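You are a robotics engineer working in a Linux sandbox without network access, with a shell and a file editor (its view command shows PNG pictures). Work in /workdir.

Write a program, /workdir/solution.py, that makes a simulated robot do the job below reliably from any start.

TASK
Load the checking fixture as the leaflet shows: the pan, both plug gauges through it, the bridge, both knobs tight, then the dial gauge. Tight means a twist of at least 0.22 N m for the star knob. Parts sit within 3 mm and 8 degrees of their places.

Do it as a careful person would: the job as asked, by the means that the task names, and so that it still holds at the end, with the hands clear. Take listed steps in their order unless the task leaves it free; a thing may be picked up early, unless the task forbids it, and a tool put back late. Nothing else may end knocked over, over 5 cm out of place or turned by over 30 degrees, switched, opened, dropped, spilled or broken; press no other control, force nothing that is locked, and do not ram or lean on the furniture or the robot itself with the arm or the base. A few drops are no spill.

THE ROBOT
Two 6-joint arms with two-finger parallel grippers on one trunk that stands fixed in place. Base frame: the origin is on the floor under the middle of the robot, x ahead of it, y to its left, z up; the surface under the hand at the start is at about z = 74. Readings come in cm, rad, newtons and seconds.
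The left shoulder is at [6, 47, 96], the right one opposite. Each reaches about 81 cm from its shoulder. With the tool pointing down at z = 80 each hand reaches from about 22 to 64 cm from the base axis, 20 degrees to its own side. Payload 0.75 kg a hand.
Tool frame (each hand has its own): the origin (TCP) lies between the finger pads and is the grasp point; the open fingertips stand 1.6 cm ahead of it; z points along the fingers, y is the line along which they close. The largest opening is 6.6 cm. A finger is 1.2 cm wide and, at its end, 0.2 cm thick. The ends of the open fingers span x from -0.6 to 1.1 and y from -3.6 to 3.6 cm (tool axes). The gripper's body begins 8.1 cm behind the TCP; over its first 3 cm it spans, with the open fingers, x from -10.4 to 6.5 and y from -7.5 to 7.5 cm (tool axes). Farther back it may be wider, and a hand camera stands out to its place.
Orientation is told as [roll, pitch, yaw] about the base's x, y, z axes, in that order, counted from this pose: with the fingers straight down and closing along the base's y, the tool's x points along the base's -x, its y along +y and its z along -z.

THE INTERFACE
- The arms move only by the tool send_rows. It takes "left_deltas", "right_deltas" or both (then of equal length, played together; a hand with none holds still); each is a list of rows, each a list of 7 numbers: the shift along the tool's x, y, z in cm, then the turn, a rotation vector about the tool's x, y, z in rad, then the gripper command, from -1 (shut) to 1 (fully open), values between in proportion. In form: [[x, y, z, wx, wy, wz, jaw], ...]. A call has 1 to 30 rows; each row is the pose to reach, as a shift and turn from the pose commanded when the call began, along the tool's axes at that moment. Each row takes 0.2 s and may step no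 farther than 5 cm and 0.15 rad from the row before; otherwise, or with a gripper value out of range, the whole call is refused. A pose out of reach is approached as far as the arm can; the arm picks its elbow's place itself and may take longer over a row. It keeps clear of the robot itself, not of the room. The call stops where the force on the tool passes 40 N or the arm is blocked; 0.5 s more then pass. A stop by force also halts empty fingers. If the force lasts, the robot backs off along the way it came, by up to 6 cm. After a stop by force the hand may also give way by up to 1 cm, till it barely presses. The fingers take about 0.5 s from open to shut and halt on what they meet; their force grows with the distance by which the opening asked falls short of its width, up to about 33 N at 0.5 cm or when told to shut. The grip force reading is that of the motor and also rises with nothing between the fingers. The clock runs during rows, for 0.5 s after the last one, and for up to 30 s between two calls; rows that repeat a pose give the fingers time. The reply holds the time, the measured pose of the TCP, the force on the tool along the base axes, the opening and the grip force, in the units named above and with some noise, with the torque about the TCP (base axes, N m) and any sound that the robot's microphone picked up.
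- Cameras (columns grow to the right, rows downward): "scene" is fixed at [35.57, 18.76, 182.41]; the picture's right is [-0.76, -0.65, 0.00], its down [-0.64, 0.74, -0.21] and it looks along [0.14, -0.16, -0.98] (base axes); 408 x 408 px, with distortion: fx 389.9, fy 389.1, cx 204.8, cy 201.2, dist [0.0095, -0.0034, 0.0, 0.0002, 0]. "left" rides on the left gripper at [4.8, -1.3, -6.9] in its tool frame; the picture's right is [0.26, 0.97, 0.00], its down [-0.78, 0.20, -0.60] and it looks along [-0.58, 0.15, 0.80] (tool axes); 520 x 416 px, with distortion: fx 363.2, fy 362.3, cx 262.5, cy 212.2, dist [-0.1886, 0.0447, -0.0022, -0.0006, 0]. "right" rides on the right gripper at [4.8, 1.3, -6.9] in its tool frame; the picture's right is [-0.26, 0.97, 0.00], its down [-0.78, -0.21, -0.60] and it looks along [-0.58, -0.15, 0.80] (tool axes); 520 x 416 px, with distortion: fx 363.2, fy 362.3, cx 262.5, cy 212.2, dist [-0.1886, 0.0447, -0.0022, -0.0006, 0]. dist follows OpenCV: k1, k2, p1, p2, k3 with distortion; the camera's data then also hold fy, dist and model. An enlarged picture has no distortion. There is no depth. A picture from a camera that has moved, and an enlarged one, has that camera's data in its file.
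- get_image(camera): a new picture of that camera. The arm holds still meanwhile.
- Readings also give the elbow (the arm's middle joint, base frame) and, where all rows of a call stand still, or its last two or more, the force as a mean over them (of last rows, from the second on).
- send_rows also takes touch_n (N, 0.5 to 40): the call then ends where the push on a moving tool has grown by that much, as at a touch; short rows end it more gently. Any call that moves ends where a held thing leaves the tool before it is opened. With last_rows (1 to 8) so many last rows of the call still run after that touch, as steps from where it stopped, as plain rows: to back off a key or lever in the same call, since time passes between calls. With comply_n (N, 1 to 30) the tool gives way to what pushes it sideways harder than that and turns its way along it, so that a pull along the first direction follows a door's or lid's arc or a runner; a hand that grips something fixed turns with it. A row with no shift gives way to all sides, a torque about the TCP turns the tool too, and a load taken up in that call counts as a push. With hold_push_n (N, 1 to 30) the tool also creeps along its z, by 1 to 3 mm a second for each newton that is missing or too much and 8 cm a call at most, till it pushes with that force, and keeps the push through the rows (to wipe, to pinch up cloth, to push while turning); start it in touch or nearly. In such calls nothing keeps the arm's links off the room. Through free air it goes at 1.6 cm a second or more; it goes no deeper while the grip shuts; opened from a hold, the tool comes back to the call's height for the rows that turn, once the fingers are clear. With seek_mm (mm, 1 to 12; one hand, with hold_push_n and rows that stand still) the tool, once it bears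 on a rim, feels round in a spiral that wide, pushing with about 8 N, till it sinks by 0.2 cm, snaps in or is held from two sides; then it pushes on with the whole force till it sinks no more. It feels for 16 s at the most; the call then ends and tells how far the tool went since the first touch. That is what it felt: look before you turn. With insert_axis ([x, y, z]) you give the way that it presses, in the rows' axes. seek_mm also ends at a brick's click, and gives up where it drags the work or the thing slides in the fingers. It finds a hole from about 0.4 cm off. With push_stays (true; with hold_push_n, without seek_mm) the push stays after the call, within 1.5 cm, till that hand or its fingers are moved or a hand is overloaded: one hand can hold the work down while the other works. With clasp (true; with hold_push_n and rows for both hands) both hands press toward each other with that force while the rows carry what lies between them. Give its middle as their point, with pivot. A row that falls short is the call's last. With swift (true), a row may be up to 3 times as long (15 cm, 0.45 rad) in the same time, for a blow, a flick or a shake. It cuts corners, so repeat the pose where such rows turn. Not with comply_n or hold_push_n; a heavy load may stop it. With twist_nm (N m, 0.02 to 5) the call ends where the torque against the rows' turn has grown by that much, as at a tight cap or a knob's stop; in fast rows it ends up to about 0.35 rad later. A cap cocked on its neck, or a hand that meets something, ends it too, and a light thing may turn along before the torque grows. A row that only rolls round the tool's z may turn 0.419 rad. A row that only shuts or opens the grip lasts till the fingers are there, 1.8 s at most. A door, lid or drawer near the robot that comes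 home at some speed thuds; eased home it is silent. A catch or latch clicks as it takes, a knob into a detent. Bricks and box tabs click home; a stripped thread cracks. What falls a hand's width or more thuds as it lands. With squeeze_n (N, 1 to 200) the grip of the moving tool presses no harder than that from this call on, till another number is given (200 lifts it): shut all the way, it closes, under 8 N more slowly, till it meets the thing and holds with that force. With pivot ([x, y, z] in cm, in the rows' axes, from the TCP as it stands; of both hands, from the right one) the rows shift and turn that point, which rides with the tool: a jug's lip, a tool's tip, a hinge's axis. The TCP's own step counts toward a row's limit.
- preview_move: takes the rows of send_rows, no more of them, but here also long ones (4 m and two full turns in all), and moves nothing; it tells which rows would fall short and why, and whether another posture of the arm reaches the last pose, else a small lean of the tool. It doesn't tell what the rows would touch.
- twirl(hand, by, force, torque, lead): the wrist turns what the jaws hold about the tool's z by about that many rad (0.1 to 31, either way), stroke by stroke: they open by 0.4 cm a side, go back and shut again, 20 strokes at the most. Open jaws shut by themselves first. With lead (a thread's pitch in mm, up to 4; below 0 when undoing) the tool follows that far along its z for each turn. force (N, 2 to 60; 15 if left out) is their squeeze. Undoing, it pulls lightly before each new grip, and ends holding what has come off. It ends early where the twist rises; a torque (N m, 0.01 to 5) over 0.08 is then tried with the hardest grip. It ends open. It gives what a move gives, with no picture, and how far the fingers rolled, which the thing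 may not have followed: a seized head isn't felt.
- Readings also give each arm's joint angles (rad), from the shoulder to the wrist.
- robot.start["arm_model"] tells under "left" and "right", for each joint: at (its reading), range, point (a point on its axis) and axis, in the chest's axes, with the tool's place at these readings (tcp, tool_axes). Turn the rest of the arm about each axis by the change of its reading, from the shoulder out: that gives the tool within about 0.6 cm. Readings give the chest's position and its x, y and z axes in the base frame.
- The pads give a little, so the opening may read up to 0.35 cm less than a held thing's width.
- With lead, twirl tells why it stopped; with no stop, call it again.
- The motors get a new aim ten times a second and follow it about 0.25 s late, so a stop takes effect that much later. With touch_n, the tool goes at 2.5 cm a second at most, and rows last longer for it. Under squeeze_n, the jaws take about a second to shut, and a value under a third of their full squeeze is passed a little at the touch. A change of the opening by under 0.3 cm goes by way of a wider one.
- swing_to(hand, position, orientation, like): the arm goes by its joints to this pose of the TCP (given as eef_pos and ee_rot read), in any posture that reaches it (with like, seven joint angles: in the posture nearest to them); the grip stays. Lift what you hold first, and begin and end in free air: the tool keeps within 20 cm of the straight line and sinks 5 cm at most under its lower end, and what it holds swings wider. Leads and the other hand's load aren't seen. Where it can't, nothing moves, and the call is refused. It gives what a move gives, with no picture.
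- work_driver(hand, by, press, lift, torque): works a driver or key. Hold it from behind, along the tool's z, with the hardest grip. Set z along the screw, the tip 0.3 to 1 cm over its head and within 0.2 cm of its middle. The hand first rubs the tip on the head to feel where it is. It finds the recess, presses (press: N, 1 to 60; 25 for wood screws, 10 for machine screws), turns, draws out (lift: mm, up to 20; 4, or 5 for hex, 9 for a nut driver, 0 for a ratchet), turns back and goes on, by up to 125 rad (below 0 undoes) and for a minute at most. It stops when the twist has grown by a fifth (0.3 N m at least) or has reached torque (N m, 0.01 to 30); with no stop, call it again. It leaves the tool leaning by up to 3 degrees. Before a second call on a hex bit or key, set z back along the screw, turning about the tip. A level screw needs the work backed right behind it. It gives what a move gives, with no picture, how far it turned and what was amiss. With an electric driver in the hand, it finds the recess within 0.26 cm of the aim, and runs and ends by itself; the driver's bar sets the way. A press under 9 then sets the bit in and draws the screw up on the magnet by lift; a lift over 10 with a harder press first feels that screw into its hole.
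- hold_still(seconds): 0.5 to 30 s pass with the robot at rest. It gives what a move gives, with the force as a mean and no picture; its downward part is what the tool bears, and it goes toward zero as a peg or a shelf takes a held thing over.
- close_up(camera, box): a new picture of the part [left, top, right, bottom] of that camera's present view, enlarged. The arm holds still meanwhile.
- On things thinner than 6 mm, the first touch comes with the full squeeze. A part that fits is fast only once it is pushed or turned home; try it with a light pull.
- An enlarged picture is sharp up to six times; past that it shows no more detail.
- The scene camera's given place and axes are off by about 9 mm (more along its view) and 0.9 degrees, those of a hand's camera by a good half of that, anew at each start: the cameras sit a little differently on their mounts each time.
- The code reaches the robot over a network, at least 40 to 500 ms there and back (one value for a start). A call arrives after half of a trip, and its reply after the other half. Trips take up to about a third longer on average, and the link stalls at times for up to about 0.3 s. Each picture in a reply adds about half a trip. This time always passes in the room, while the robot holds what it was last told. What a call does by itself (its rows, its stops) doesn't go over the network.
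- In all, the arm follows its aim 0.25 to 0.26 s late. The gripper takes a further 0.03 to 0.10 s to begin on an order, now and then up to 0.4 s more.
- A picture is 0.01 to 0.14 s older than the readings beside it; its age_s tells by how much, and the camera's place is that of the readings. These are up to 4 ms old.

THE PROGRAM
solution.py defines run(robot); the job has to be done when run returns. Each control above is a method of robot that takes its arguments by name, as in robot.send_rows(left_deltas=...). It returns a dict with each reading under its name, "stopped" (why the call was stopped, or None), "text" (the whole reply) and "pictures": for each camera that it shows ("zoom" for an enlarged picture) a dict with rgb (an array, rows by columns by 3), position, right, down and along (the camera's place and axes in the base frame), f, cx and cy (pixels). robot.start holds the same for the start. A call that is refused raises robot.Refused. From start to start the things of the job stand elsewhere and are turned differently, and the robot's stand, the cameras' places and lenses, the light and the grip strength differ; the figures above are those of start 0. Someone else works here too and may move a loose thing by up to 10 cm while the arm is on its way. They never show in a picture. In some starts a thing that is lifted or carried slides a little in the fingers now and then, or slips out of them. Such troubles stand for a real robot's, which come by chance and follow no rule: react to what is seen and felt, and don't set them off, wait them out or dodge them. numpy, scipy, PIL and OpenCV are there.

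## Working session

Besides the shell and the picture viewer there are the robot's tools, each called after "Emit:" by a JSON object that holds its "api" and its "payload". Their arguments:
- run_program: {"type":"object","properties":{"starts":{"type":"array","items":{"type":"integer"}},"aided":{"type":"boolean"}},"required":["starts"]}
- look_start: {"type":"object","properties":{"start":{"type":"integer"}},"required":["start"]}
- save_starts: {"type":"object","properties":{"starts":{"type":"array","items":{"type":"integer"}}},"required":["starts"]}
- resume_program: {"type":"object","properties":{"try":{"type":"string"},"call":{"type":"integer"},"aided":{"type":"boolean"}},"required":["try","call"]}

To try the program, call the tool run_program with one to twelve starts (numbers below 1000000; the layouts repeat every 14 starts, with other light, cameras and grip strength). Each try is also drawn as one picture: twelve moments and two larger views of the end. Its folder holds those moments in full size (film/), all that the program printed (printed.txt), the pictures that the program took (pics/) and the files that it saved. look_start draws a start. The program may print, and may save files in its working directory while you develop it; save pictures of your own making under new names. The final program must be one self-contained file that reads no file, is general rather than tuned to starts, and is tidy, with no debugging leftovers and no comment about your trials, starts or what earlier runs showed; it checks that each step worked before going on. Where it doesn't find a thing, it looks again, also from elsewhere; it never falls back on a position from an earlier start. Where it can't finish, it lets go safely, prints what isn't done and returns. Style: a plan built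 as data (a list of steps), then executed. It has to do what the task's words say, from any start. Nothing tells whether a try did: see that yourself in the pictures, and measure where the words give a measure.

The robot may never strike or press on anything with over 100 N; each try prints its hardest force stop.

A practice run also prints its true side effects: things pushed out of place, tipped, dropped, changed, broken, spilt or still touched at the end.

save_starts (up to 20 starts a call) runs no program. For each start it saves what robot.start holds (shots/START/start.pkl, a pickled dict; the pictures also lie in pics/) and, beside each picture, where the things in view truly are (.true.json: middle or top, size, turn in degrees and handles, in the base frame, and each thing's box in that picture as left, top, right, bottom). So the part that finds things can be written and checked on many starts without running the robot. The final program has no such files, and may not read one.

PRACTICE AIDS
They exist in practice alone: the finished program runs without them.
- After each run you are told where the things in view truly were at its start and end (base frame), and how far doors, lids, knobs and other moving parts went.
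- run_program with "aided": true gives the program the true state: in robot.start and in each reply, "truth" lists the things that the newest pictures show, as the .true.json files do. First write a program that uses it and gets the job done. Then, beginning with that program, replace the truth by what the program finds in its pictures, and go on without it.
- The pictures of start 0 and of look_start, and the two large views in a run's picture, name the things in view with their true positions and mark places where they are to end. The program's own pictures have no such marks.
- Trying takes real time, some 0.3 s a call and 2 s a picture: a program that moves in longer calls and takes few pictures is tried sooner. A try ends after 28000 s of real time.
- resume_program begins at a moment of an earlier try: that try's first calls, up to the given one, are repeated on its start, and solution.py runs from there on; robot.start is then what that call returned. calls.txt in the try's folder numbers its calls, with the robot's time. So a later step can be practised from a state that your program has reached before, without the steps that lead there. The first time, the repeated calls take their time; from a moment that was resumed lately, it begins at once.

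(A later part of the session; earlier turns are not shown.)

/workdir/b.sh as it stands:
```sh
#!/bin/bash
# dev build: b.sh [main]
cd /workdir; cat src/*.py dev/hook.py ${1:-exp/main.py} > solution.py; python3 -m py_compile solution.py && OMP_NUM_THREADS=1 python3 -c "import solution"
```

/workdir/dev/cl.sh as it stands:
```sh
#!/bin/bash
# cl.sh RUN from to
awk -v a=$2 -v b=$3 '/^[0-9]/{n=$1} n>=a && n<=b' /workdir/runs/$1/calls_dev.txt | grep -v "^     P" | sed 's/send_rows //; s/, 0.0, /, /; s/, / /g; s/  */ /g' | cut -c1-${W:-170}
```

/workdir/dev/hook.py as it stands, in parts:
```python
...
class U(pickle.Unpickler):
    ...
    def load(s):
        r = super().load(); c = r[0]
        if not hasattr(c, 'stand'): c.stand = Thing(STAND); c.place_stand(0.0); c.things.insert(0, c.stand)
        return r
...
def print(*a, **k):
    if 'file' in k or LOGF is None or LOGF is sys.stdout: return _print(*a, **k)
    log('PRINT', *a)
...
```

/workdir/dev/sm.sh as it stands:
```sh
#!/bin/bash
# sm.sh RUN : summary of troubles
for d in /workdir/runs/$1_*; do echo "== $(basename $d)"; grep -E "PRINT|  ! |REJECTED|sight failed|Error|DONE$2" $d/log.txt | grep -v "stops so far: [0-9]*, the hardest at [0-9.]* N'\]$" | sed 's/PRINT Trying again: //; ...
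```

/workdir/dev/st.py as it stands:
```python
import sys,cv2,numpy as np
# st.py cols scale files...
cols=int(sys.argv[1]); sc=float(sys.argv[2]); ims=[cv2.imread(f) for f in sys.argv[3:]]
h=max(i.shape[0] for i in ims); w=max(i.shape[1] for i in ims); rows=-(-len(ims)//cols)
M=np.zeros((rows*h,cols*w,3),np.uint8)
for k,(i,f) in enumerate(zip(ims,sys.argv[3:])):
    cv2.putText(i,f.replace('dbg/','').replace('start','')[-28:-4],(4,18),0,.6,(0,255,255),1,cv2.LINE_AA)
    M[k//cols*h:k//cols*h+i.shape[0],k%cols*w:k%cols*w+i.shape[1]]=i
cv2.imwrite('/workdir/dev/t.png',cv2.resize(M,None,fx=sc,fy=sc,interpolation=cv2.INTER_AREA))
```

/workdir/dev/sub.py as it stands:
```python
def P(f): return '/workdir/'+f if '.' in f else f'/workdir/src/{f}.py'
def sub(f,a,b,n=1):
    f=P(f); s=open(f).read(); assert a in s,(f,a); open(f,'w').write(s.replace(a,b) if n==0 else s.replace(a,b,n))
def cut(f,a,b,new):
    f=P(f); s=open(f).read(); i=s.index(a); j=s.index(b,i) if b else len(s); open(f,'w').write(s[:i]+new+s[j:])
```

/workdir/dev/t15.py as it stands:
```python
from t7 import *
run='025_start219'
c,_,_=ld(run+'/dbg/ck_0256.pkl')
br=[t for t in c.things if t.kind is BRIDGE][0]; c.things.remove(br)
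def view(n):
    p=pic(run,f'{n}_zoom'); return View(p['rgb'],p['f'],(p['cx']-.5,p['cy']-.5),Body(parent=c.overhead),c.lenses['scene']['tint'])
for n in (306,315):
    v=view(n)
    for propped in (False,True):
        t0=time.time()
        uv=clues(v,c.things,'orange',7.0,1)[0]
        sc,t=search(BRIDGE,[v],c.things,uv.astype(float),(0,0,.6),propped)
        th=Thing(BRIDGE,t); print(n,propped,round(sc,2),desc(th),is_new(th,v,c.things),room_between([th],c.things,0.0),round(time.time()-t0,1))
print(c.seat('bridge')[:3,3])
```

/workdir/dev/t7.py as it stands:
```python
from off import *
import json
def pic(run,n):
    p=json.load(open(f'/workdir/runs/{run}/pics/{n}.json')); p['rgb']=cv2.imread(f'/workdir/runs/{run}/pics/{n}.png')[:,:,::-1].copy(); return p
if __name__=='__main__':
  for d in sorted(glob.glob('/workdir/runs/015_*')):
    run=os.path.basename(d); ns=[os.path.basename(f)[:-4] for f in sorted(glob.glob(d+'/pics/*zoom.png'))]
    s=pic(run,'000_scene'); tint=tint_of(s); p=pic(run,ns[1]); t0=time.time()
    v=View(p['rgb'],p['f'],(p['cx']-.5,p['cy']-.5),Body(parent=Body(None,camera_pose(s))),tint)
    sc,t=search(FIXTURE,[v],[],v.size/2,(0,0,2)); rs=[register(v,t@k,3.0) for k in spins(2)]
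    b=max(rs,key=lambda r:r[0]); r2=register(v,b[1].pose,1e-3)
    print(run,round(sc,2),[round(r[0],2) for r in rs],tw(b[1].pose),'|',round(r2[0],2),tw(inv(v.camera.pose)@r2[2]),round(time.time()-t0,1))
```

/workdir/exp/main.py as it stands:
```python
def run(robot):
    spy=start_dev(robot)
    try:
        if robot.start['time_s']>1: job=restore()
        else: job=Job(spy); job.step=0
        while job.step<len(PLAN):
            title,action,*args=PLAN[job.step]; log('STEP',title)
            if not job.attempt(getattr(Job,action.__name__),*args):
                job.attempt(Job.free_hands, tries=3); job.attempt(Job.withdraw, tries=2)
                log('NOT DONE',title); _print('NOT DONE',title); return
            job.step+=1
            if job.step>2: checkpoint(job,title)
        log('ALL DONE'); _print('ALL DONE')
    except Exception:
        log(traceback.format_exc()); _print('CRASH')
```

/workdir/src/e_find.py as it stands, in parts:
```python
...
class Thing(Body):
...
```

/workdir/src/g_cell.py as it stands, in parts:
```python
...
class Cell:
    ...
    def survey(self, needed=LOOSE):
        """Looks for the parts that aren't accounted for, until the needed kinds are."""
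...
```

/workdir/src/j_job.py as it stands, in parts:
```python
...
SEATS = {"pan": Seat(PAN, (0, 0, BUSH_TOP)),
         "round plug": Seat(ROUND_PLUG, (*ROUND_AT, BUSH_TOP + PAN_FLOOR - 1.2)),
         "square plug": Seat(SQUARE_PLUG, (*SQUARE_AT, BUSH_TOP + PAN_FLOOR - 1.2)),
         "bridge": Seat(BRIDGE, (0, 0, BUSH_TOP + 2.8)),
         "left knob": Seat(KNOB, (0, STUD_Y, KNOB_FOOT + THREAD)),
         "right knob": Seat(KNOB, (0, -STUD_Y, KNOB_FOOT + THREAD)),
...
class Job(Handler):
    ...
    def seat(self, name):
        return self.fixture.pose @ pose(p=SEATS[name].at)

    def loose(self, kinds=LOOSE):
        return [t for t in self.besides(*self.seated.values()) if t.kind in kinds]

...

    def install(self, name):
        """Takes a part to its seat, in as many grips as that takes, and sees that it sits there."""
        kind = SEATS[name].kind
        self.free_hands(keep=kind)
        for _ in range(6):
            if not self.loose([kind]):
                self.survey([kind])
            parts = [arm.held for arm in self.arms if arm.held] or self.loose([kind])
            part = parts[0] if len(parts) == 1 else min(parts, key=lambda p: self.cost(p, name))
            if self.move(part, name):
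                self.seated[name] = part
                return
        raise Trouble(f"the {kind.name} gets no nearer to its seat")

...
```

```bash
cd /workdir && grep -E "settle (9|1[0-9])" runs/019_*/log.txt runs/025_*/log.txt runs/026*/log.txt runs/027*/log.txt | cut -c1-120; grep -c settle runs/025_*/log.txt | tr '\n' ' '; W=200 dev/cl.sh 027_start219 733 741; W=200 dev/cl.sh 027_start219 795 812
```

```text
runs/019_start203/log.txt:[752 1385s] settle 13 [ 1.38 -0.27 -1.11]
runs/019_start206/log.txt:[656 1132s] settle 9 [0.24 1.26 1.39]
runs/019_start208/log.txt:[324 599s] settle 9 [-1.17 -0.43  1.31]
runs/019_start208/log.txt:[586 1063s] settle 13 [2.25 0.86 0.1 ]
runs/019_start210/log.txt:[623 1042s] settle 13 [-1.17 -0.64 -0.26]
runs/019_start210/log.txt:[646 1083s] settle 9 [-0.69 -0.76 -3.1 ]
runs/019_start210/log.txt:[660 1108s] settle 9 [-0.96 -1.09  1.56]
runs/025_start213/log.txt:[609 1180s] settle 9 [-1.09  0.61  1.73]
runs/025_start215/log.txt:[982 1694s] settle 10 [-0.18 -0.37 -0.36]
runs/025_start216/log.txt:[683 1193s] settle 13 [-0.25 -0.23  5.57]
runs/025_start220/log.txt:[434 762s] settle 11 [ 1.1  -1.14  0.75]
runs/025_start220/log.txt:[634 1148s] settle 13 [1.13 0.8  1.44]
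runs/025_start222/log.txt:[608 1170s] settle 13 [ 0.82  0.5  -1.18]
runs/025_start223/log.txt:[685 1112s] settle 13 [ 0.95  0.93 -4.29]
runs/025_start223/log.txt:[709 1153s] settle 9 [ 1.   -1.17 -2.63]
runs/025_start223/log.txt:[729 1185s] settle 9 [-0.3  -1.06 -3.41]
runs/027_start219/log.txt:[327 507s] settle 13 [-1.12 -0.31 -1.71]
runs/027_start219/log.txt:[766 1286s] settle 13 [-0.45  1.02  2.18]
runs/027_start219/log.txt:[785 1307s] settle 13 [ 2.03 -1.55 13.55]
runs/025_start212/log.txt:47 runs/025_start213/log.txt:48 runs/025_start214/log.txt:31 runs/025_start215/log.txt:50 runs/025_start216/log.txt:31 runs/025_start217/log.txt:3 runs/025_start218/log.txt:28 runs/025_start219/log.txt:4 runs/025_start220/log.txt:28 runs/025_start221/log.txt:14 runs/025_start222/log.txt:28 runs/025_start223/log.txt:48 734 1226.8 left n2 p[16.94 67.04 101.94] F[-0.4 -0.5 3.5] T[-0.03 0.12 -0.01] w6.6 g0.1 q[-1.084 -0.45 2.145 0.014 1.408 -0.061]
 moved [0. 0. 0. 0. 0. 0.] miss [ 0.02 -0.68 0.21 0.23 0.08 -0. ] lag [ 0.11 -0.26 0.17 -0.14 -0.14 0.15]
735 1233.7 right n30 p[25.97 -68.37 102.49] F[5.8 -3.3 1.5] T[0.09 0.15 -0.04] w6.57 g0.1 q[-0.684 -0.19 1.913 -0.199 1.464 -0.367]
736 1236.1 right n9 p[16.83 -67.47 102.21] F[4.0 -5.8 1.7] T[0.03 0.13 0.02] w6.57 g0.0 q[-1.086 -0.426 2.117 0.002 1.435 -0.031]
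 moved [-133.04 -77.5 65.4 67. -8.84 107.15] miss [ 0.11 0.36 -0.49 -0.24 0.11 0.03] lag [ 0.13 1.35 -0.1 -0.26 0.23 -0.23]
737 1242.0 left n26 p[51.7 9.19 87.03] F[-11.9 10.2 -1.6] T[-0.08 -0.09 -0.02] w5.6 g0.2 q[0.689 0.904 0.764 0.007 1.361 2.534]
 moved [101.53 76.69 -78.69 -0.18 -3.07 148.84] miss [ 0.04 0.97 -0.4 -0.25 0.39 -0.15] lag [-0.13 0.87 -0.11 0.03 0.26 -0.23]
738 1244.4 left n9 p[51.67 8.92 83.87] F[-6.6 5.9 0.2] T[0.07 0.07 0.03] w5.6 g0.0 q[0.688 0.96 0.764 0.023 1.325 2.539]
 moved [ 0. 2.9 0. 0.14 -2.03 0.21] miss [-0.08 0.25 -0.03 0.78 -0.03 0.06] lag [ 0.05 0.71 -0.06 0.14 0.15 -0.14]
739 1245.3 left n2 p[51.79 9.05 83.97] F[-10.7 8.9 -1.2] T[-0.2 -0.05 0.06] w5.6 g0.1 q[0.688 0.96 0.761 0.014 1.33 2.536]
 urged [ 0. 0. 0. -0.57 -0.09 -0.18] went [ 0. -0. -0.2 -0.54 0.25 -0.17] lag [ 0.07 1.59 -0.25 0.07 0.41 0.29]
740 1246.3 left n2 p[51.81 9.04 83.99] F[-3.7 3.1 -0.6] T[-0.1 -0.02 0.04] w5.6 g0.1 q[0.688 0.96 0.759 0.012 1.332 2.536]
 moved [0. 0. 0. 0. 0. 0.] miss [ 0.02 0.04 -0.12 -0.08 0.09 0.01] lag [ 0.08 1.63 -0.17 -0.08 0.08 0.13]
741 1247.5 left n2 p[51.77 9.03 84.0] F[-10.1 9.1 -0.2] T[-0.28 0.09 -0.03] w3.21 g26.9 q[0.688 0.96 0.759 0.012 1.332 2.538]
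795 1324.9 left n13 p[51.63 9.14 87.75] F[-12.8 10.8 -1.2] T[-0.2 -0.11 0.04] w5.56 g0.0 q[0.688 0.885 0.782 0.014 1.353 2.534]
 moved [ 30.06 13.76 -28.21 -56.74 7.99 15.87] miss [-0.01 -0.22 0.56 0.15 -0.09 -0.16] lag [-0.16 0.35 0.93 0.02 -0.05 -0.12]
796 1327.7 left n11 p[51.78 9.07 84.15] F[-4.7 3.2 1.5] T[0.12 0.15 0.02] w5.56 g0.2 q[0.688 0.942 0.787 0.016 1.307 2.534]
 moved [ 0. 3.6 0. -0.12 -2.41 0.14] miss [-0.06 -0.23 0.36 0.2 -0.2 -0.14] lag [-0.04 0.17 0.7 0.19 -0. -0.22]
797 1328.6 left n2 p[51.85 9.0 84.14] F[-0.9 1.3 2.2] T[0.08 0.14 0.02] w5.56 g0.1 q[0.688 0.944 0.787 0.016 1.302 2.534]
 urged [ 0. 0.21 0. -0.04 -0.23 0.04] went [ 0.01 0.04 -0.03 0.01 -0.28 -0.01] lag [-0.02 0.05 0.6 -0.15 -0.04 -0.03]
798 1329.6 left n2 p[51.8 9.05 83.64] F[-9.9 7.5 0.4] T[-0.14 -0.16 0.0] w5.56 g0.0 q[0.688 0.951 0.789 0.016 1.3 2.534]
 urged [ 0. 0.33 0. -0.07 0.07 0.07] went [-0.01 0.43 0.1 0. -0.15 -0.01] lag [-0.03 0.32 0.73 -0.13 -0.21 -0.05]
799 1330.6 left n2 p[51.89 8.96 83.69] F[3.1 -2.8 -0.2] T[0.11 0.16 0.02] w5.56 g0.0 q[0.688 0.951 0.787 0.016 1.295 2.534]
 moved [0. 0. 0. 0. 0. 0.] miss [ 0.01 0.01 -0.09 0.01 -0.29 0.01] lag [-0.02 1.74 0.53 -0.18 -0.28 0.03]
800 1332.2 left n2 p[51.83 8.95 83.71] F[-10.3 7.1 0.2] T[-0.13 -0.22 0.05] w3.22 g26.6 q[0.686 0.951 0.787 0.019 1.295 2.532]
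801 1333.5 left n29 p[51.83 8.92 83.71] F[-3.3 2.2 -0.5] T[-0.13 0.03 -0.16] w3.22 g27.0 q[0.686 0.951 0.787 0.021 1.297 2.442]
802 1334.4 left n2 p[51.84 8.92 83.71] F[-1.8 2.7 -0.2] T[-0.18 0.07 -0.13] w3.21 g27.0 q[0.686 0.951 0.787 0.021 1.297 2.445]
 moved [0. 0. 0. 0. 0. 0.] miss [-0.01 0. -0.01 -0. -0.01 0.19] lag [-0.03 1.75 0.55 -0.18 -0.23 0.21]
803 1335.6 left n2 p[51.86 8.95 83.71] F[1.6 -0.8 0.4] T[-0.08 -0.01 -0.03] w5.62 g0.1 q[0.686 0.953 0.785 0.019 1.297 2.454]
804 1336.3 swing_to left n0 p[51.77 8.9 83.76] F[-8.8 6.3 -2.9] T[-0.06 -0.15 -0.02] w5.62 g0.1 q[0.686 0.951 0.785 0.024 1.302 2.452]
805 1337.3 left n2 p[51.78 8.9 83.92] F[-8.4 7.7 -1.2] T[-0.14 -0.1 0.01] w5.62 g0.1 q[0.686 0.951 0.78 0.024 1.306 2.531]
806 1338.3 left n2 p[51.77 8.91 84.02] F[-8.0 6.9 -2.0] T[-0.11 -0.11 0.04] w5.62 g0.1 q[0.686 0.951 0.777 0.024 1.311 2.531]
 moved [0. 0. 0. 0. 0. 0.] miss [-0. -0.01 -0.18 -0. 0.27 0. ] lag [-0.03 1.74 0.36 -0.18 0.04 0.18]
807 1339.6 left n2 p[51.85 8.89 84.15] F[9.6 -7.9 2.2] T[0.09 0.31 -0.01] w3.19 g26.6 q[0.684 0.951 0.771 0.026 1.312 2.529]
808 1340.7 left n29 p[51.83 8.9 84.14] F[-7.2 5.9 0.4] T[-0.13 -0.15 -0.24] w3.21 g27.0 q[0.684 0.949 0.777 0.028 1.309 2.459]
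809 1341.6 left n2 p[51.83 8.9 84.14] F[-6.7 5.4 0.9] T[-0.12 -0.23 -0.21] w3.2 g26.5 q[0.684 0.949 0.777 0.028 1.309 2.464]
 moved [0. 0. 0. 0. 0. 0.] miss [-0. -0. -0. 0. -0.01 0.29] lag [-0.03 1.74 0.4 -0.18 -0.02 0.46]
810 1342.8 left n2 p[51.79 8.91 84.23] F[-10.5 8.6 -0.3] T[-0.05 -0.15 -0.02] w5.6 g0.0 q[0.684 0.949 0.775 0.028 1.316 2.478]
811 1343.6 swing_to left n0 p[51.83 8.88 84.25] F[-0.8 0.3 -1.0] T[-0.1 -0.12 0.05] w5.6 g0.1 q[0.684 0.949 0.773 0.028 1.314 2.475]
812 1345.8 left n8 p[51.9 8.87 88.72] F[15.2 -11.7 0.6] T[0.05 0.21 -0.06] w5.6 g0.1 q[0.684 0.874 0.768 0.026 1.351 2.475]
 moved [ 0. -3.95 0. -0.01 2.1 0.08] miss [ 0. -0.31 -0.25 -0.11 0.04 -0.09] lag [-0.03 2.91 0.16 0.05 -0.02 0.1 ]
```

```bash
cd /workdir && sed -n 295,318p runs/025_start219/calls.txt | cut -c1-150; ls runs/025_start219/pics | grep -E "^3[0-9][0-9]_zoom.png" | tr '\n' ' '; cat runs/025_start219/pics/350_zoom.json 2>/dev/null | head -c 600
```

```text
295 455.6 s send_rows
296 457.4 s send_rows
297 458.4 s send_rows
298 459.4 s send_rows
299 459.4 s close_up
300 459.7 s close_up
301 460.2 s close_up
302 464.8 s send_rows
303 465.6 s swing_to
304 472.1 s send_rows
305 478.4 s send_rows
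306 478.5 s close_up
307 478.8 s close_up
308 479.4 s close_up
309 482.2 s close_up
310 482.3 s close_up
311 482.8 s close_up
312 485.3 s close_up
313 485.4 s close_up
314 486.0 s close_up
315 488.5 s close_up
316 488.7 s close_up
317 488.8 s close_up
318 489.6 s close_up
301_zoom.png 305_zoom.png 306_zoom.png 314_zoom.png 315_zoom.png 323_zoom.png 324_zoom.png 325_zoom.png 329_zoom.png 330_zoom.png 331_zoom.png 340_zoom.png 341_zoom.png 342_zoom.png 348_zoom.png 349_zoom.png 350_zoom.png 351_zoom.png 352_zoom.png 353_zoom.png 354_zoom.png 355_zoom.png 356_zoom.png 357_zoom.png 358_zoom.png 359_zoom.png 360_zoom.png 361_zoom.png 363_zoom.png 364_zoom.png 365_zoom.png 366_zoom.png 367_zoom.png 368_zoom.png 369_zoom.png 372_zoom.png 373_zoom.png 374_zoom.png 377_zoom.png 378_zoom.png 379_zoom.png 383_zoom.png 386_zoom.png 389_zoom.png 390_zoom.png 391_zoom.png 394_zoom.png 397_zoom.png {"position": [7.43, -31.01, 214.83], "right": [0.6276, -0.7785, 0.0], "down": [-0.7406, -0.597, -0.3083], "along": [0.24, 0.1935, -0.9513], "f": 1851.3, "cx": 148.1, "cy": 328.9, "age_s": 0.036}
```

```bash
cd /workdir && python3 - <<'E'
import glob,re,json
fs=sorted(glob.glob('runs/025_start219/pics/*_zoom.json'),key=lambda f:int(re.findall(r'(\d+)_zoom',f)[0]))
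calls=[l.split()[0] for l in open('runs/025_start219/calls.txt') if 'close_up' in l]
for c,f in zip(calls,fs):
    if 298<int(c)<316: print(c,f[-14:],json.load(open(f))['f'])
E
```

```text
299 /340_zoom.json 535.9
300 /341_zoom.json 1851.3
301 /342_zoom.json 1851.3
306 /348_zoom.json 535.9
307 /349_zoom.json 1851.3
308 /350_zoom.json 1851.3
309 /351_zoom.json 1666.5
310 /352_zoom.json 1851.3
311 /353_zoom.json 1851.3
312 /354_zoom.json 1720.9
313 /355_zoom.json 1851.3
314 /356_zoom.json 1851.3
315 /357_zoom.json 1606.7
```

```bash
cd /workdir && sed -i 's/for n in (306,315)/for n in (349,350,352,353)/' dev/t15.py && cd dev && OMP_NUM_THREADS=1 python3 t15.py; python3 st.py 3 0.8 ../runs/025_start219/pics/{348,349,350}_zoom.png
```

```text
349 False 0.0 bridge [54.11  1.8  74.59] tilt 0.0 False -0.8774566670872576 0.3
349 True 0.25 bridge [51.73 -0.22 82.09] tilt 12.3 True -0.5748190555276067 1.7
350 False 0.0 bridge [54.11  1.8  74.59] tilt 0.0 False -0.8774566670872576 0.3
350 True 0.25 bridge [51.67 -0.25 82.27] tilt 12.2 True -0.4779611144432062 1.4
352 False 0.0 bridge [54.05  1.46 74.59] tilt 0.0 False -0.8774586379167305 0.3
352 True 0.25 bridge [51.7  -0.24 82.16] tilt 25.0 True -0.4690288778505135 1.6
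353 False 0.0 bridge [54.05  1.46 74.59] tilt 0.0 False -0.8774586379167305 0.3
353 True 0.25 bridge [51.69 -0.24 82.21] tilt 12.2 True -0.5756589469580474 1.5
[52.02  0.15 79.98]
```

View /workdir/dev/t.png

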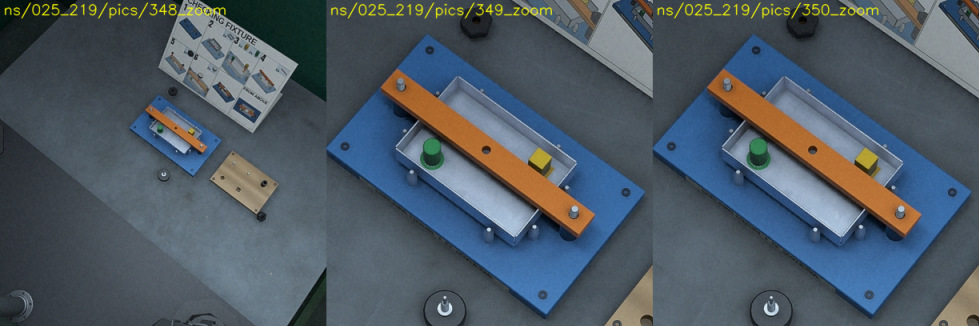

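```bash
cd /workdir && cat > /tmp/e.py <<'E'
from sub import *
sub('j_job','''            if not self.loose([kind]):
                self.survey([kind])
''','''            if not self.loose([kind]):
                self.seek(name)
''')
sub('j_job','''    def install(self, name):
''','''    def seek(self, name):
        """Searches the bench for a part. One that isn't there may have fallen into its seat, and is looked for there next."""
        try:
            self.survey([SEATS[name].kind])
        except Trouble as trouble:
            print("Looking in the fixture:", trouble)
            self.things.append(Thing(SEATS[name].kind, self.seat(name)))

    def install(self, name):
''')
E
PYTHONPATH=dev python3 /tmp/e.py; ./b.sh
```

```text
(no output)
```

Emit:
{"api": "run_program", "payload": {"starts": [217,224,225,226,227,228,229,230,231,232,233,234], "aided": true}}

```text
start 217: the program ran to its end; ended at 1584 s after 871 calls; force stops 0; side effects: none; picture: runs/028_start217/film.png
truly, at the start (base frame, cm): 
truly, at the end (base frame, cm): cover pan middle [52.0, -1.0, 78.6], turned -90.0 degrees; round plug gauge middle [49.2, 3.5, 78.4], turned -149.0 degrees; square plug gauge middle [54.8, -5.5, 78.4], turned 90.0 degrees; clamp bridge middle [52.0, -1.1, 80.6], turned -90.0 degrees; dial gauge middle [52.0, -1.0, 80.4], turned -140.0 degrees; star knob middle [52.0, 9.6, 82.2], turned 179.0 degrees; star knob middle [52.0, -11.6, 82.2], turned -157.0 degrees
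ALL DONE

start 224: the program ran to its end; ended at 1639 s after 869 calls; force stops 0; side effects: none; picture: runs/028_start224/film.png
truly, at the start (base frame, cm): cover pan middle [38.1, 19.7, 75.4], turned 51.0 degrees; round plug gauge middle [38.4, -17.1, 76.2], turned -150.0 degrees; square plug gauge middle [71.6, -21.3, 76.2], turned -119.0 degrees; clamp bridge middle [62.3, 34.4, 74.6], turned 80.0 degrees; dial gauge middle [59.0, -28.4, 77.7], turned 121.0 degrees; star knob middle [48.2, -31.8, 75.0], turned -22.0 degrees; star knob middle [48.8, -17.2, 75.0], turned -9.0 degrees
truly, at the end (base frame, cm): cover pan middle [57.0, 3.9, 78.6], turned -90.0 degrees; round plug gauge middle [54.2, 8.5, 78.4], turned -81.0 degrees; square plug gauge middle [59.8, -0.5, 78.4], turned -92.0 degrees; clamp bridge middle [57.0, 4.0, 80.6], turned 90.0 degrees; dial gauge middle [57.0, 4.1, 80.4], turned -101.0 degrees; star knob middle [57.0, 14.6, 82.2], turned 111.0 degrees; star knob middle [57.0, -6.6, 82.2], turned -26.0 degrees
ALL DONE

start 225: the program ran to its end; ended at 1403 s after 758 calls; force stops 0; side effects: none; picture: runs/028_start225/film.png
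truly, at the start (base frame, cm): cover pan middle [45.4, 20.8, 75.4], turned -18.0 degrees; round plug gauge middle [40.7, 4.5, 76.2], turned -67.0 degrees; square plug gauge middle [55.7, -16.0, 76.2], turned 92.0 degrees; clamp bridge middle [55.2, 34.4, 74.6], turned -162.0 degrees; dial gauge middle [43.9, -18.1, 75.3], turned -105.0 degrees; star knob middle [43.1, -29.1, 75.0], turned 146.0 degrees; star knob middle [52.5, -27.4, 76.6], turned -158.0 degrees
truly, at the end (base frame, cm): cover pan middle [52.0, -1.0, 78.6], turned -90.0 degrees; round plug gauge middle [49.2, 3.5, 78.4], turned 2.0 degrees; square plug gauge middle [54.8, -5.5, 78.4], turned 0.0 degrees; clamp bridge middle [52.0, -1.1, 80.6], turned 90.0 degrees; dial gauge middle [51.9, -1.1, 80.4], turned 140.0 degrees; star knob middle [52.0, -11.6, 82.2], turned -13.0 degrees; star knob middle [52.0, 9.6, 82.2], turned -74.0 degrees
ALL DONE

start 226: the program ran to its end; ended at 1851 s after 1059 calls; force stops 0; side effects: none; picture: runs/028_start226/film.png
truly, at the start (base frame, cm): cover pan middle [36.1, 15.0, 75.4], turned 77.0 degrees; round plug gauge middle [43.2, -28.3, 76.2], turned -104.0 degrees; square plug gauge middle [38.9, -34.8, 76.2], turned -29.0 degrees; clamp bridge middle [61.0, 29.8, 74.6], turned 7.0 degrees; dial gauge middle [56.0, -24.8, 76.1], turned -41.0 degrees; star knob middle [51.2, -33.7, 76.6], turned 4.0 degrees; star knob middle [61.4, -41.7, 75.6], turned 94.0 degrees
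truly, at the end (base frame, cm): cover pan middle [52.0, -6.0, 78.6], turned -90.0 degrees; round plug gauge middle [49.2, -1.5, 78.4], turned 48.0 degrees; square plug gauge middle [54.8, -10.5, 78.4], turned 90.0 degrees; clamp bridge middle [52.0, -6.0, 80.6], turned -90.0 degrees; dial gauge middle [52.0, -6.0, 80.4], turned 157.0 degrees; star knob middle [52.0, 4.6, 82.2], turned -78.0 degrees; star knob middle [52.0, -16.6, 82.2], turned -47.0 degrees
ALL DONE

start 227: the program ran to its end; ended at 1375 s after 792 calls; force stops 0; side effects: none; picture: runs/028_start227/film.png
truly, at the start (base frame, cm): cover pan middle [37.3, 26.8, 75.4], turned 137.0 degrees; round plug gauge middle [63.1, -28.0, 76.2], turned 139.0 degrees; square plug gauge middle [34.5, -34.6, 76.2], turned -139.0 degrees; clamp bridge middle [45.7, 13.8, 74.6], turned -177.0 degrees; dial gauge middle [45.3, -20.9, 76.3], turned -162.0 degrees; star knob middle [63.0, -43.5, 75.0], turned 54.0 degrees; star knob middle [50.4, -35.4, 76.6], turned 90.0 degrees
truly, at the end (base frame, cm): cover pan middle [52.0, -6.0, 78.6], turned -90.0 degrees; round plug gauge middle [49.2, -1.5, 78.4], turned 148.0 degrees; square plug gauge middle [54.8, -10.5, 78.4], turned 90.0 degrees; clamp bridge middle [52.0, -6.0, 80.6], turned 90.0 degrees; dial gauge middle [52.1, -5.9, 80.4], turned 164.0 degrees; star knob middle [52.0, -16.6, 82.2], turned 3.0 degrees; star knob middle [52.0, 4.6, 82.2], turned -9.0 degrees
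ALL DONE

start 228: the program ran to its end; ended at 1669 s after 824 calls; force stops 0; side effects: none; picture: runs/028_start228/film.png
truly, at the start (base frame, cm): cover pan middle [43.9, 24.3, 75.4], turned 67.0 degrees; round plug gauge middle [36.4, 3.1, 76.2], turned -119.0 degrees; square plug gauge middle [44.7, -30.1, 76.2], turned -124.0 degrees; clamp bridge middle [57.9, 28.8, 74.6], turned -84.0 degrees; dial gauge middle [42.1, -14.8, 75.3], turned -35.0 degrees; star knob middle [61.7, -0.4, 75.2], turned -82.0 degrees; star knob middle [62.0, -33.0, 75.0], turned -145.0 degrees
truly, at the end (base frame, cm): cover pan middle [52.0, -1.0, 78.6], turned -90.0 degrees; round plug gauge middle [49.2, 3.5, 78.4], turned -9.0 degrees; square plug gauge middle [54.8, -5.5, 78.4], turned 90.0 degrees; clamp bridge middle [52.1, -1.0, 80.6], turned -90.0 degrees; dial gauge middle [52.0, -1.0, 80.4], turned 160.0 degrees; star knob middle [52.0, 9.6, 82.2], turned -25.0 degrees; star knob middle [52.0, -11.6, 82.2], turned 162.0 degrees
ALL DONE

start 229: the program ran to its end; ended at 1990 s after 941 calls; force stops 0; side effects: none; picture: runs/028_start229/film.png
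truly, at the start (base frame, cm): cover pan middle [47.9, 23.6, 75.4], turned 60.0 degrees; round plug gauge middle [62.6, -32.8, 74.9], turned 95.0 degrees; square plug gauge middle [67.2, -25.0, 76.2], turned -20.0 degrees; clamp bridge middle [64.6, 9.3, 74.6], turned 84.0 degrees; dial gauge middle [39.5, -23.7, 75.3], turned 134.0 degrees; star knob middle [53.1, -34.0, 76.6], turned 133.0 degrees; star knob middle [47.2, -45.4, 75.2], turned -7.0 degrees
truly, at the end (base frame, cm): cover pan middle [52.0, -6.0, 78.6], turned -90.0 degrees; round plug gauge middle [49.2, -1.5, 78.4], turned 18.0 degrees; square plug gauge middle [54.8, -10.5, 78.4], turned 0.0 degrees; clamp bridge middle [51.9, -6.1, 80.6], turned -90.0 degrees; dial gauge middle [52.0, -6.0, 80.4], turned -85.0 degrees; star knob middle [52.0, -16.6, 82.2], turned 132.0 degrees; star knob middle [52.0, 4.6, 82.2], turned 171.0 degrees
ALL DONE

start 230: the program ran to its end; ended at 1243 s after 767 calls; force stops 0; side effects: none; picture: runs/028_start230/film.png
truly, at the start (base frame, cm): cover pan middle [44.1, 24.8, 75.4], turned 85.0 degrees; round plug gauge middle [34.1, -26.4, 76.2], turned -8.0 degrees; square plug gauge middle [38.0, -13.9, 76.2], turned -46.0 degrees; clamp bridge middle [59.3, 33.7, 74.6], turned -105.0 degrees; dial gauge middle [59.4, -27.3, 76.1], turned 75.0 degrees; star knob middle [66.4, -32.3, 75.0], turned -87.0 degrees; star knob middle [68.2, -20.0, 75.0], turned -88.0 degrees
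truly, at the end (base frame, cm): cover pan middle [52.0, -1.0, 78.6], turned -90.0 degrees; round plug gauge middle [49.2, 3.5, 78.4], turned -129.0 degrees; square plug gauge middle [54.8, -5.5, 78.4], turned 90.0 degrees; clamp bridge middle [52.0, -1.0, 80.6], turned 90.0 degrees; dial gauge middle [52.0, -1.0, 80.4], turned -144.0 degrees; star knob middle [52.0, 9.6, 82.2], turned 62.0 degrees; star knob middle [52.0, -11.6, 82.2], turned 172.0 degrees
ALL DONE

start 231: the program ran to its end; ended at 1673 s after 833 calls; force stops 0; side effects: none; picture: runs/028_start231/film.png
truly, at the start (base frame, cm): 
truly, at the end (base frame, cm): cover pan middle [52.0, -1.0, 78.6], turned -90.0 degrees; round plug gauge middle [49.2, 3.5, 78.4], turned -154.0 degrees; square plug gauge middle [54.8, -5.5, 78.4], turned 90.0 degrees; clamp bridge middle [52.1, -1.1, 80.6], turned -90.0 degrees; dial gauge middle [52.1, -1.0, 80.4], turned -147.0 degrees; star knob middle [52.0, -11.6, 82.2], turned -59.0 degrees; star knob middle [52.0, 9.6, 82.2], turned 82.0 degrees
ALL DONE

start 232: the program ran to its end; ended at 1264 s after 726 calls; force stops 0; side effects: none; picture: runs/028_start232/film.png
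truly, at the start (base frame, cm): cover pan middle [44.2, 31.7, 75.4], turned 100.0 degrees; round plug gauge middle [47.3, -16.2, 76.2], turned -116.0 degrees; square plug gauge middle [64.2, -30.0, 76.2], turned 85.0 degrees; clamp bridge middle [63.7, 38.2, 74.6], turned -39.0 degrees; dial gauge middle [37.6, -31.2, 75.3], turned -171.0 degrees; star knob middle [62.3, -21.9, 75.0], turned -42.0 degrees; star knob middle [51.3, -32.1, 76.6], turned -155.0 degrees
truly, at the end (base frame, cm): cover pan middle [52.0, -1.0, 78.6], turned -90.0 degrees; round plug gauge middle [49.2, 3.5, 78.4], turned -87.0 degrees; square plug gauge middle [54.8, -5.5, 78.4], turned 90.0 degrees; clamp bridge middle [52.0, -1.0, 80.6], turned -90.0 degrees; dial gauge middle [52.0, -1.0, 80.4], turned 90.0 degrees; star knob middle [52.0, -11.6, 82.2], turned -78.0 degrees; star knob middle [52.0, 9.6, 82.2], turned 6.0 degrees
ALL DONE

start 233: the program ran to its end; ended at 1540 s after 750 calls; force stops 0; side effects: none; picture: runs/028_start233/film.png
truly, at the start (base frame, cm): cover pan middle [42.8, 24.5, 75.4], turned 73.0 degrees; round plug gauge middle [35.7, 2.1, 76.2], turned -125.0 degrees; square plug gauge middle [65.8, -29.8, 76.2], turned 75.0 degrees; clamp bridge middle [61.9, 36.3, 74.6], turned -86.0 degrees; dial gauge middle [38.2, -6.9, 77.0], turned -109.0 degrees; star knob middle [64.5, 9.9, 75.0], turned -102.0 degrees; star knob middle [46.9, -40.4, 75.2], turned -73.0 degrees
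truly, at the end (base frame, cm): cover pan middle [52.0, -1.0, 78.6], turned -90.0 degrees; round plug gauge middle [49.2, 3.5, 78.4], turned -63.0 degrees; square plug gauge middle [54.8, -5.4, 78.4], turned 90.0 degrees; clamp bridge middle [52.0, -1.0, 80.6], turned -90.0 degrees; dial gauge middle [52.0, -1.0, 80.4], turned 124.0 degrees; star knob middle [52.0, 9.6, 82.2], turned -106.0 degrees; star knob middle [52.0, -11.6, 82.2], turned -37.0 degrees
ALL DONE

start 234: the program ran to its end; ended at 1202 s after 729 calls; force stops 0; side effects: none; picture: runs/028_start234/film.png
truly, at the start (base frame, cm): cover pan middle [34.5, 30.0, 75.4], turned 57.0 degrees; round plug gauge middle [36.2, -27.9, 76.2], turned -164.0 degrees; square plug gauge middle [50.3, -18.4, 76.2], turned 149.0 degrees; clamp bridge middle [65.4, 28.5, 74.6], turned -35.0 degrees; dial gauge middle [64.8, -32.6, 75.3], turned -114.0 degrees; star knob middle [61.6, -18.7, 75.0], turned -6.0 degrees; star knob middle [39.7, -18.5, 75.0], turned 89.0 degrees
truly, at the end (base frame, cm): cover pan middle [52.0, -1.0, 78.6], turned -90.0 degrees; round plug gauge middle [49.2, 3.5, 78.4], turned 85.0 degrees; square plug gauge middle [54.8, -5.4, 78.4], turned 180.0 degrees; clamp bridge middle [52.0, -1.0, 80.6], turned -90.0 degrees; dial gauge middle [52.0, -1.0, 80.4], turned 159.0 degrees; star knob middle [52.0, -11.6, 82.2], turned -100.0 degrees; star knob middle [52.0, 9.6, 82.2], turned -169.0 degrees
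ALL DONE
```

```bash
cd /workdir; dev/sm.sh 028; grep -h -E "turned \(" runs/028_*/log.txt | grep T | sed 's/np.float64//' | awk '{printf "%s ... ", $5; for(i=NF-4;i<=NF;i++) printf "%s ", $i; print ""}' | cut -c1-120; cat runs/028_start234/printed.txt; ls runs/028_start234
```

```text
== 028_start217
[127 242s] the bridge was hemmed in
   x2
[575 1049s] the star knob doesn't stay put in the hand
   x2
[629 1171s] the star knob isn't where it was
[871 1584s] ALL DONE
== 028_start224
[869 1639s] ALL DONE
== 028_start225
[86 192s]   ! send_rows stopped in row 1 (left hand): the held thing left the tool
[86 192s] the pan has slipped out
[758 1403s] ALL DONE
== 028_start226
[299 489s]   ! send_rows stopped in row 8 (left hand): the held thing left the tool
[299 489s] the left arm was stopped on its way
[859 1507s]   ! send_rows stopped in row 20 (right hand): the held thing left the tool
[859 1507s] the right arm was stopped on its way
[1059 1851s] ALL DONE
== 028_start227
[792 1375s] ALL DONE
== 028_start228
[115 270s] the pan has moved
[149 344s]   ! send_rows stopped in row 1 (left hand): the held thing left the tool
[149 344s] the pan has slipped out
[191 436s]   ! send_rows stopped in row 9 (left hand): the held thing left the tool
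[191 436s] the left arm was stopped on its way
[824 1669s] ALL DONE
== 028_start229
[130 322s] the bridge was hemmed in
   x2
[414 897s] gauge S bridge [26.96 -4.97 79.15] tilt 0.4 score 0.28 change REJECTED
[941 1989s] ALL DONE
== 028_start230
[767 1243s] ALL DONE
== 028_start231
[129 266s] the bridge was hemmed in
   x2
[411 848s] the star knob has moved
[833 1673s] ALL DONE
== 028_start232
[475 824s] the star knob has moved
[726 1264s] ALL DONE
== 028_start233
[750 1540s] ALL DONE
== 028_start234
[729 1202s] ALL DONE
True) ... 299:3 299:5 299:3 299:9 215:11 
True) ... 128:6 128:7 128:10 66:-17T 4:-22T 
True) ... turned ((-0.03691375437227076), True) 99:-18T 8:-18T 
True) ... 289:7 289:5 289:4 289:2 275:9 
True) ... 131:17 131:16 36:-13T 53:-24T 15:-14T 
True) ... turned ((-0.03217804897410347), True) 76:-16T 17:-13T 
True) ... 299:3 299:4 299:6 299:11 215:2 
True) ... 128:8 128:1 128:3 78:-10T 11:-22T 
True) ... turned ((-0.03970689531917964), True) 108:-27T 7:-30T 
True) ... 128:18 128:19 128:19 127:18 41:11 
True) ... 128:3 128:8 128:4 117:-29T 4:-29T 
True) ... turned ((-0.03482277595122433), True) 113:-14T 9:-29T 
True) ... 139:27 139:30 139:19 139:36 113:18 
True) ... 128:6 128:8 127:34 9:-30T 3:-36T 
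True) ... turned ((-0.03715211271716706), True) 114:-17T 11:-22T 
True) ... 300:5 300:4 299:7 299:5 215:7 
True) ... 128:3 128:-0 128:4 86:-31T 13:-31T 
True) ... turned ((-0.041345911465012576), True) 115:-32T 4:-23T 
True) ... 129:7 128:2 129:15 130:9 40:11 
True) ... 128:6 128:7 128:3 71:-18T 4:-34T 
True) ... turned ((-0.035105595309489854), True) 107:-13T 11:-13T 
True) ... 299:8 299:4 299:1 299:6 215:5 
True) ... 128:6 128:7 128:3 71:-20T 4:-32T 
True) ... ((-0.0543327523461415), True) 118:-29T 35:-32T 3:-39T 
True) ... 299:6 300:6 299:8 299:2 215:11 
True) ... 128:7 128:2 128:12 63:-25T 6:-27T 
True) ... turned ((-0.040534207519411856), True) 103:-30T 14:-20T 
True) ... 299:3 300:4 300:8 299:9 215:9 
True) ... 128:5 128:5 128:2 55:-26T 3:-27T 
True) ... turned ((-0.04131774394492394), True) 116:-31T 3:-25T 
True) ... 299:4 299:10 300:7 299:3 215:8 
True) ... 128:5 128:4 128:6 70:-23T 4:-32T 
True) ... turned ((-0.038772810196567205), True) 107:-31T 5:-27T 
True) ... 299:6 299:8 299:5 299:6 215:5 
True) ... 128:3 128:6 127:8 73:-9T 7:-34T 
True) ... ((-0.04614569702236793), True) 110:-25T 20:-29T 3:-22T 
ALL DONE
calls.txt
calls_dev.txt
dbg
film
film.png
log.txt
pics
printed.txt
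solution.py
```

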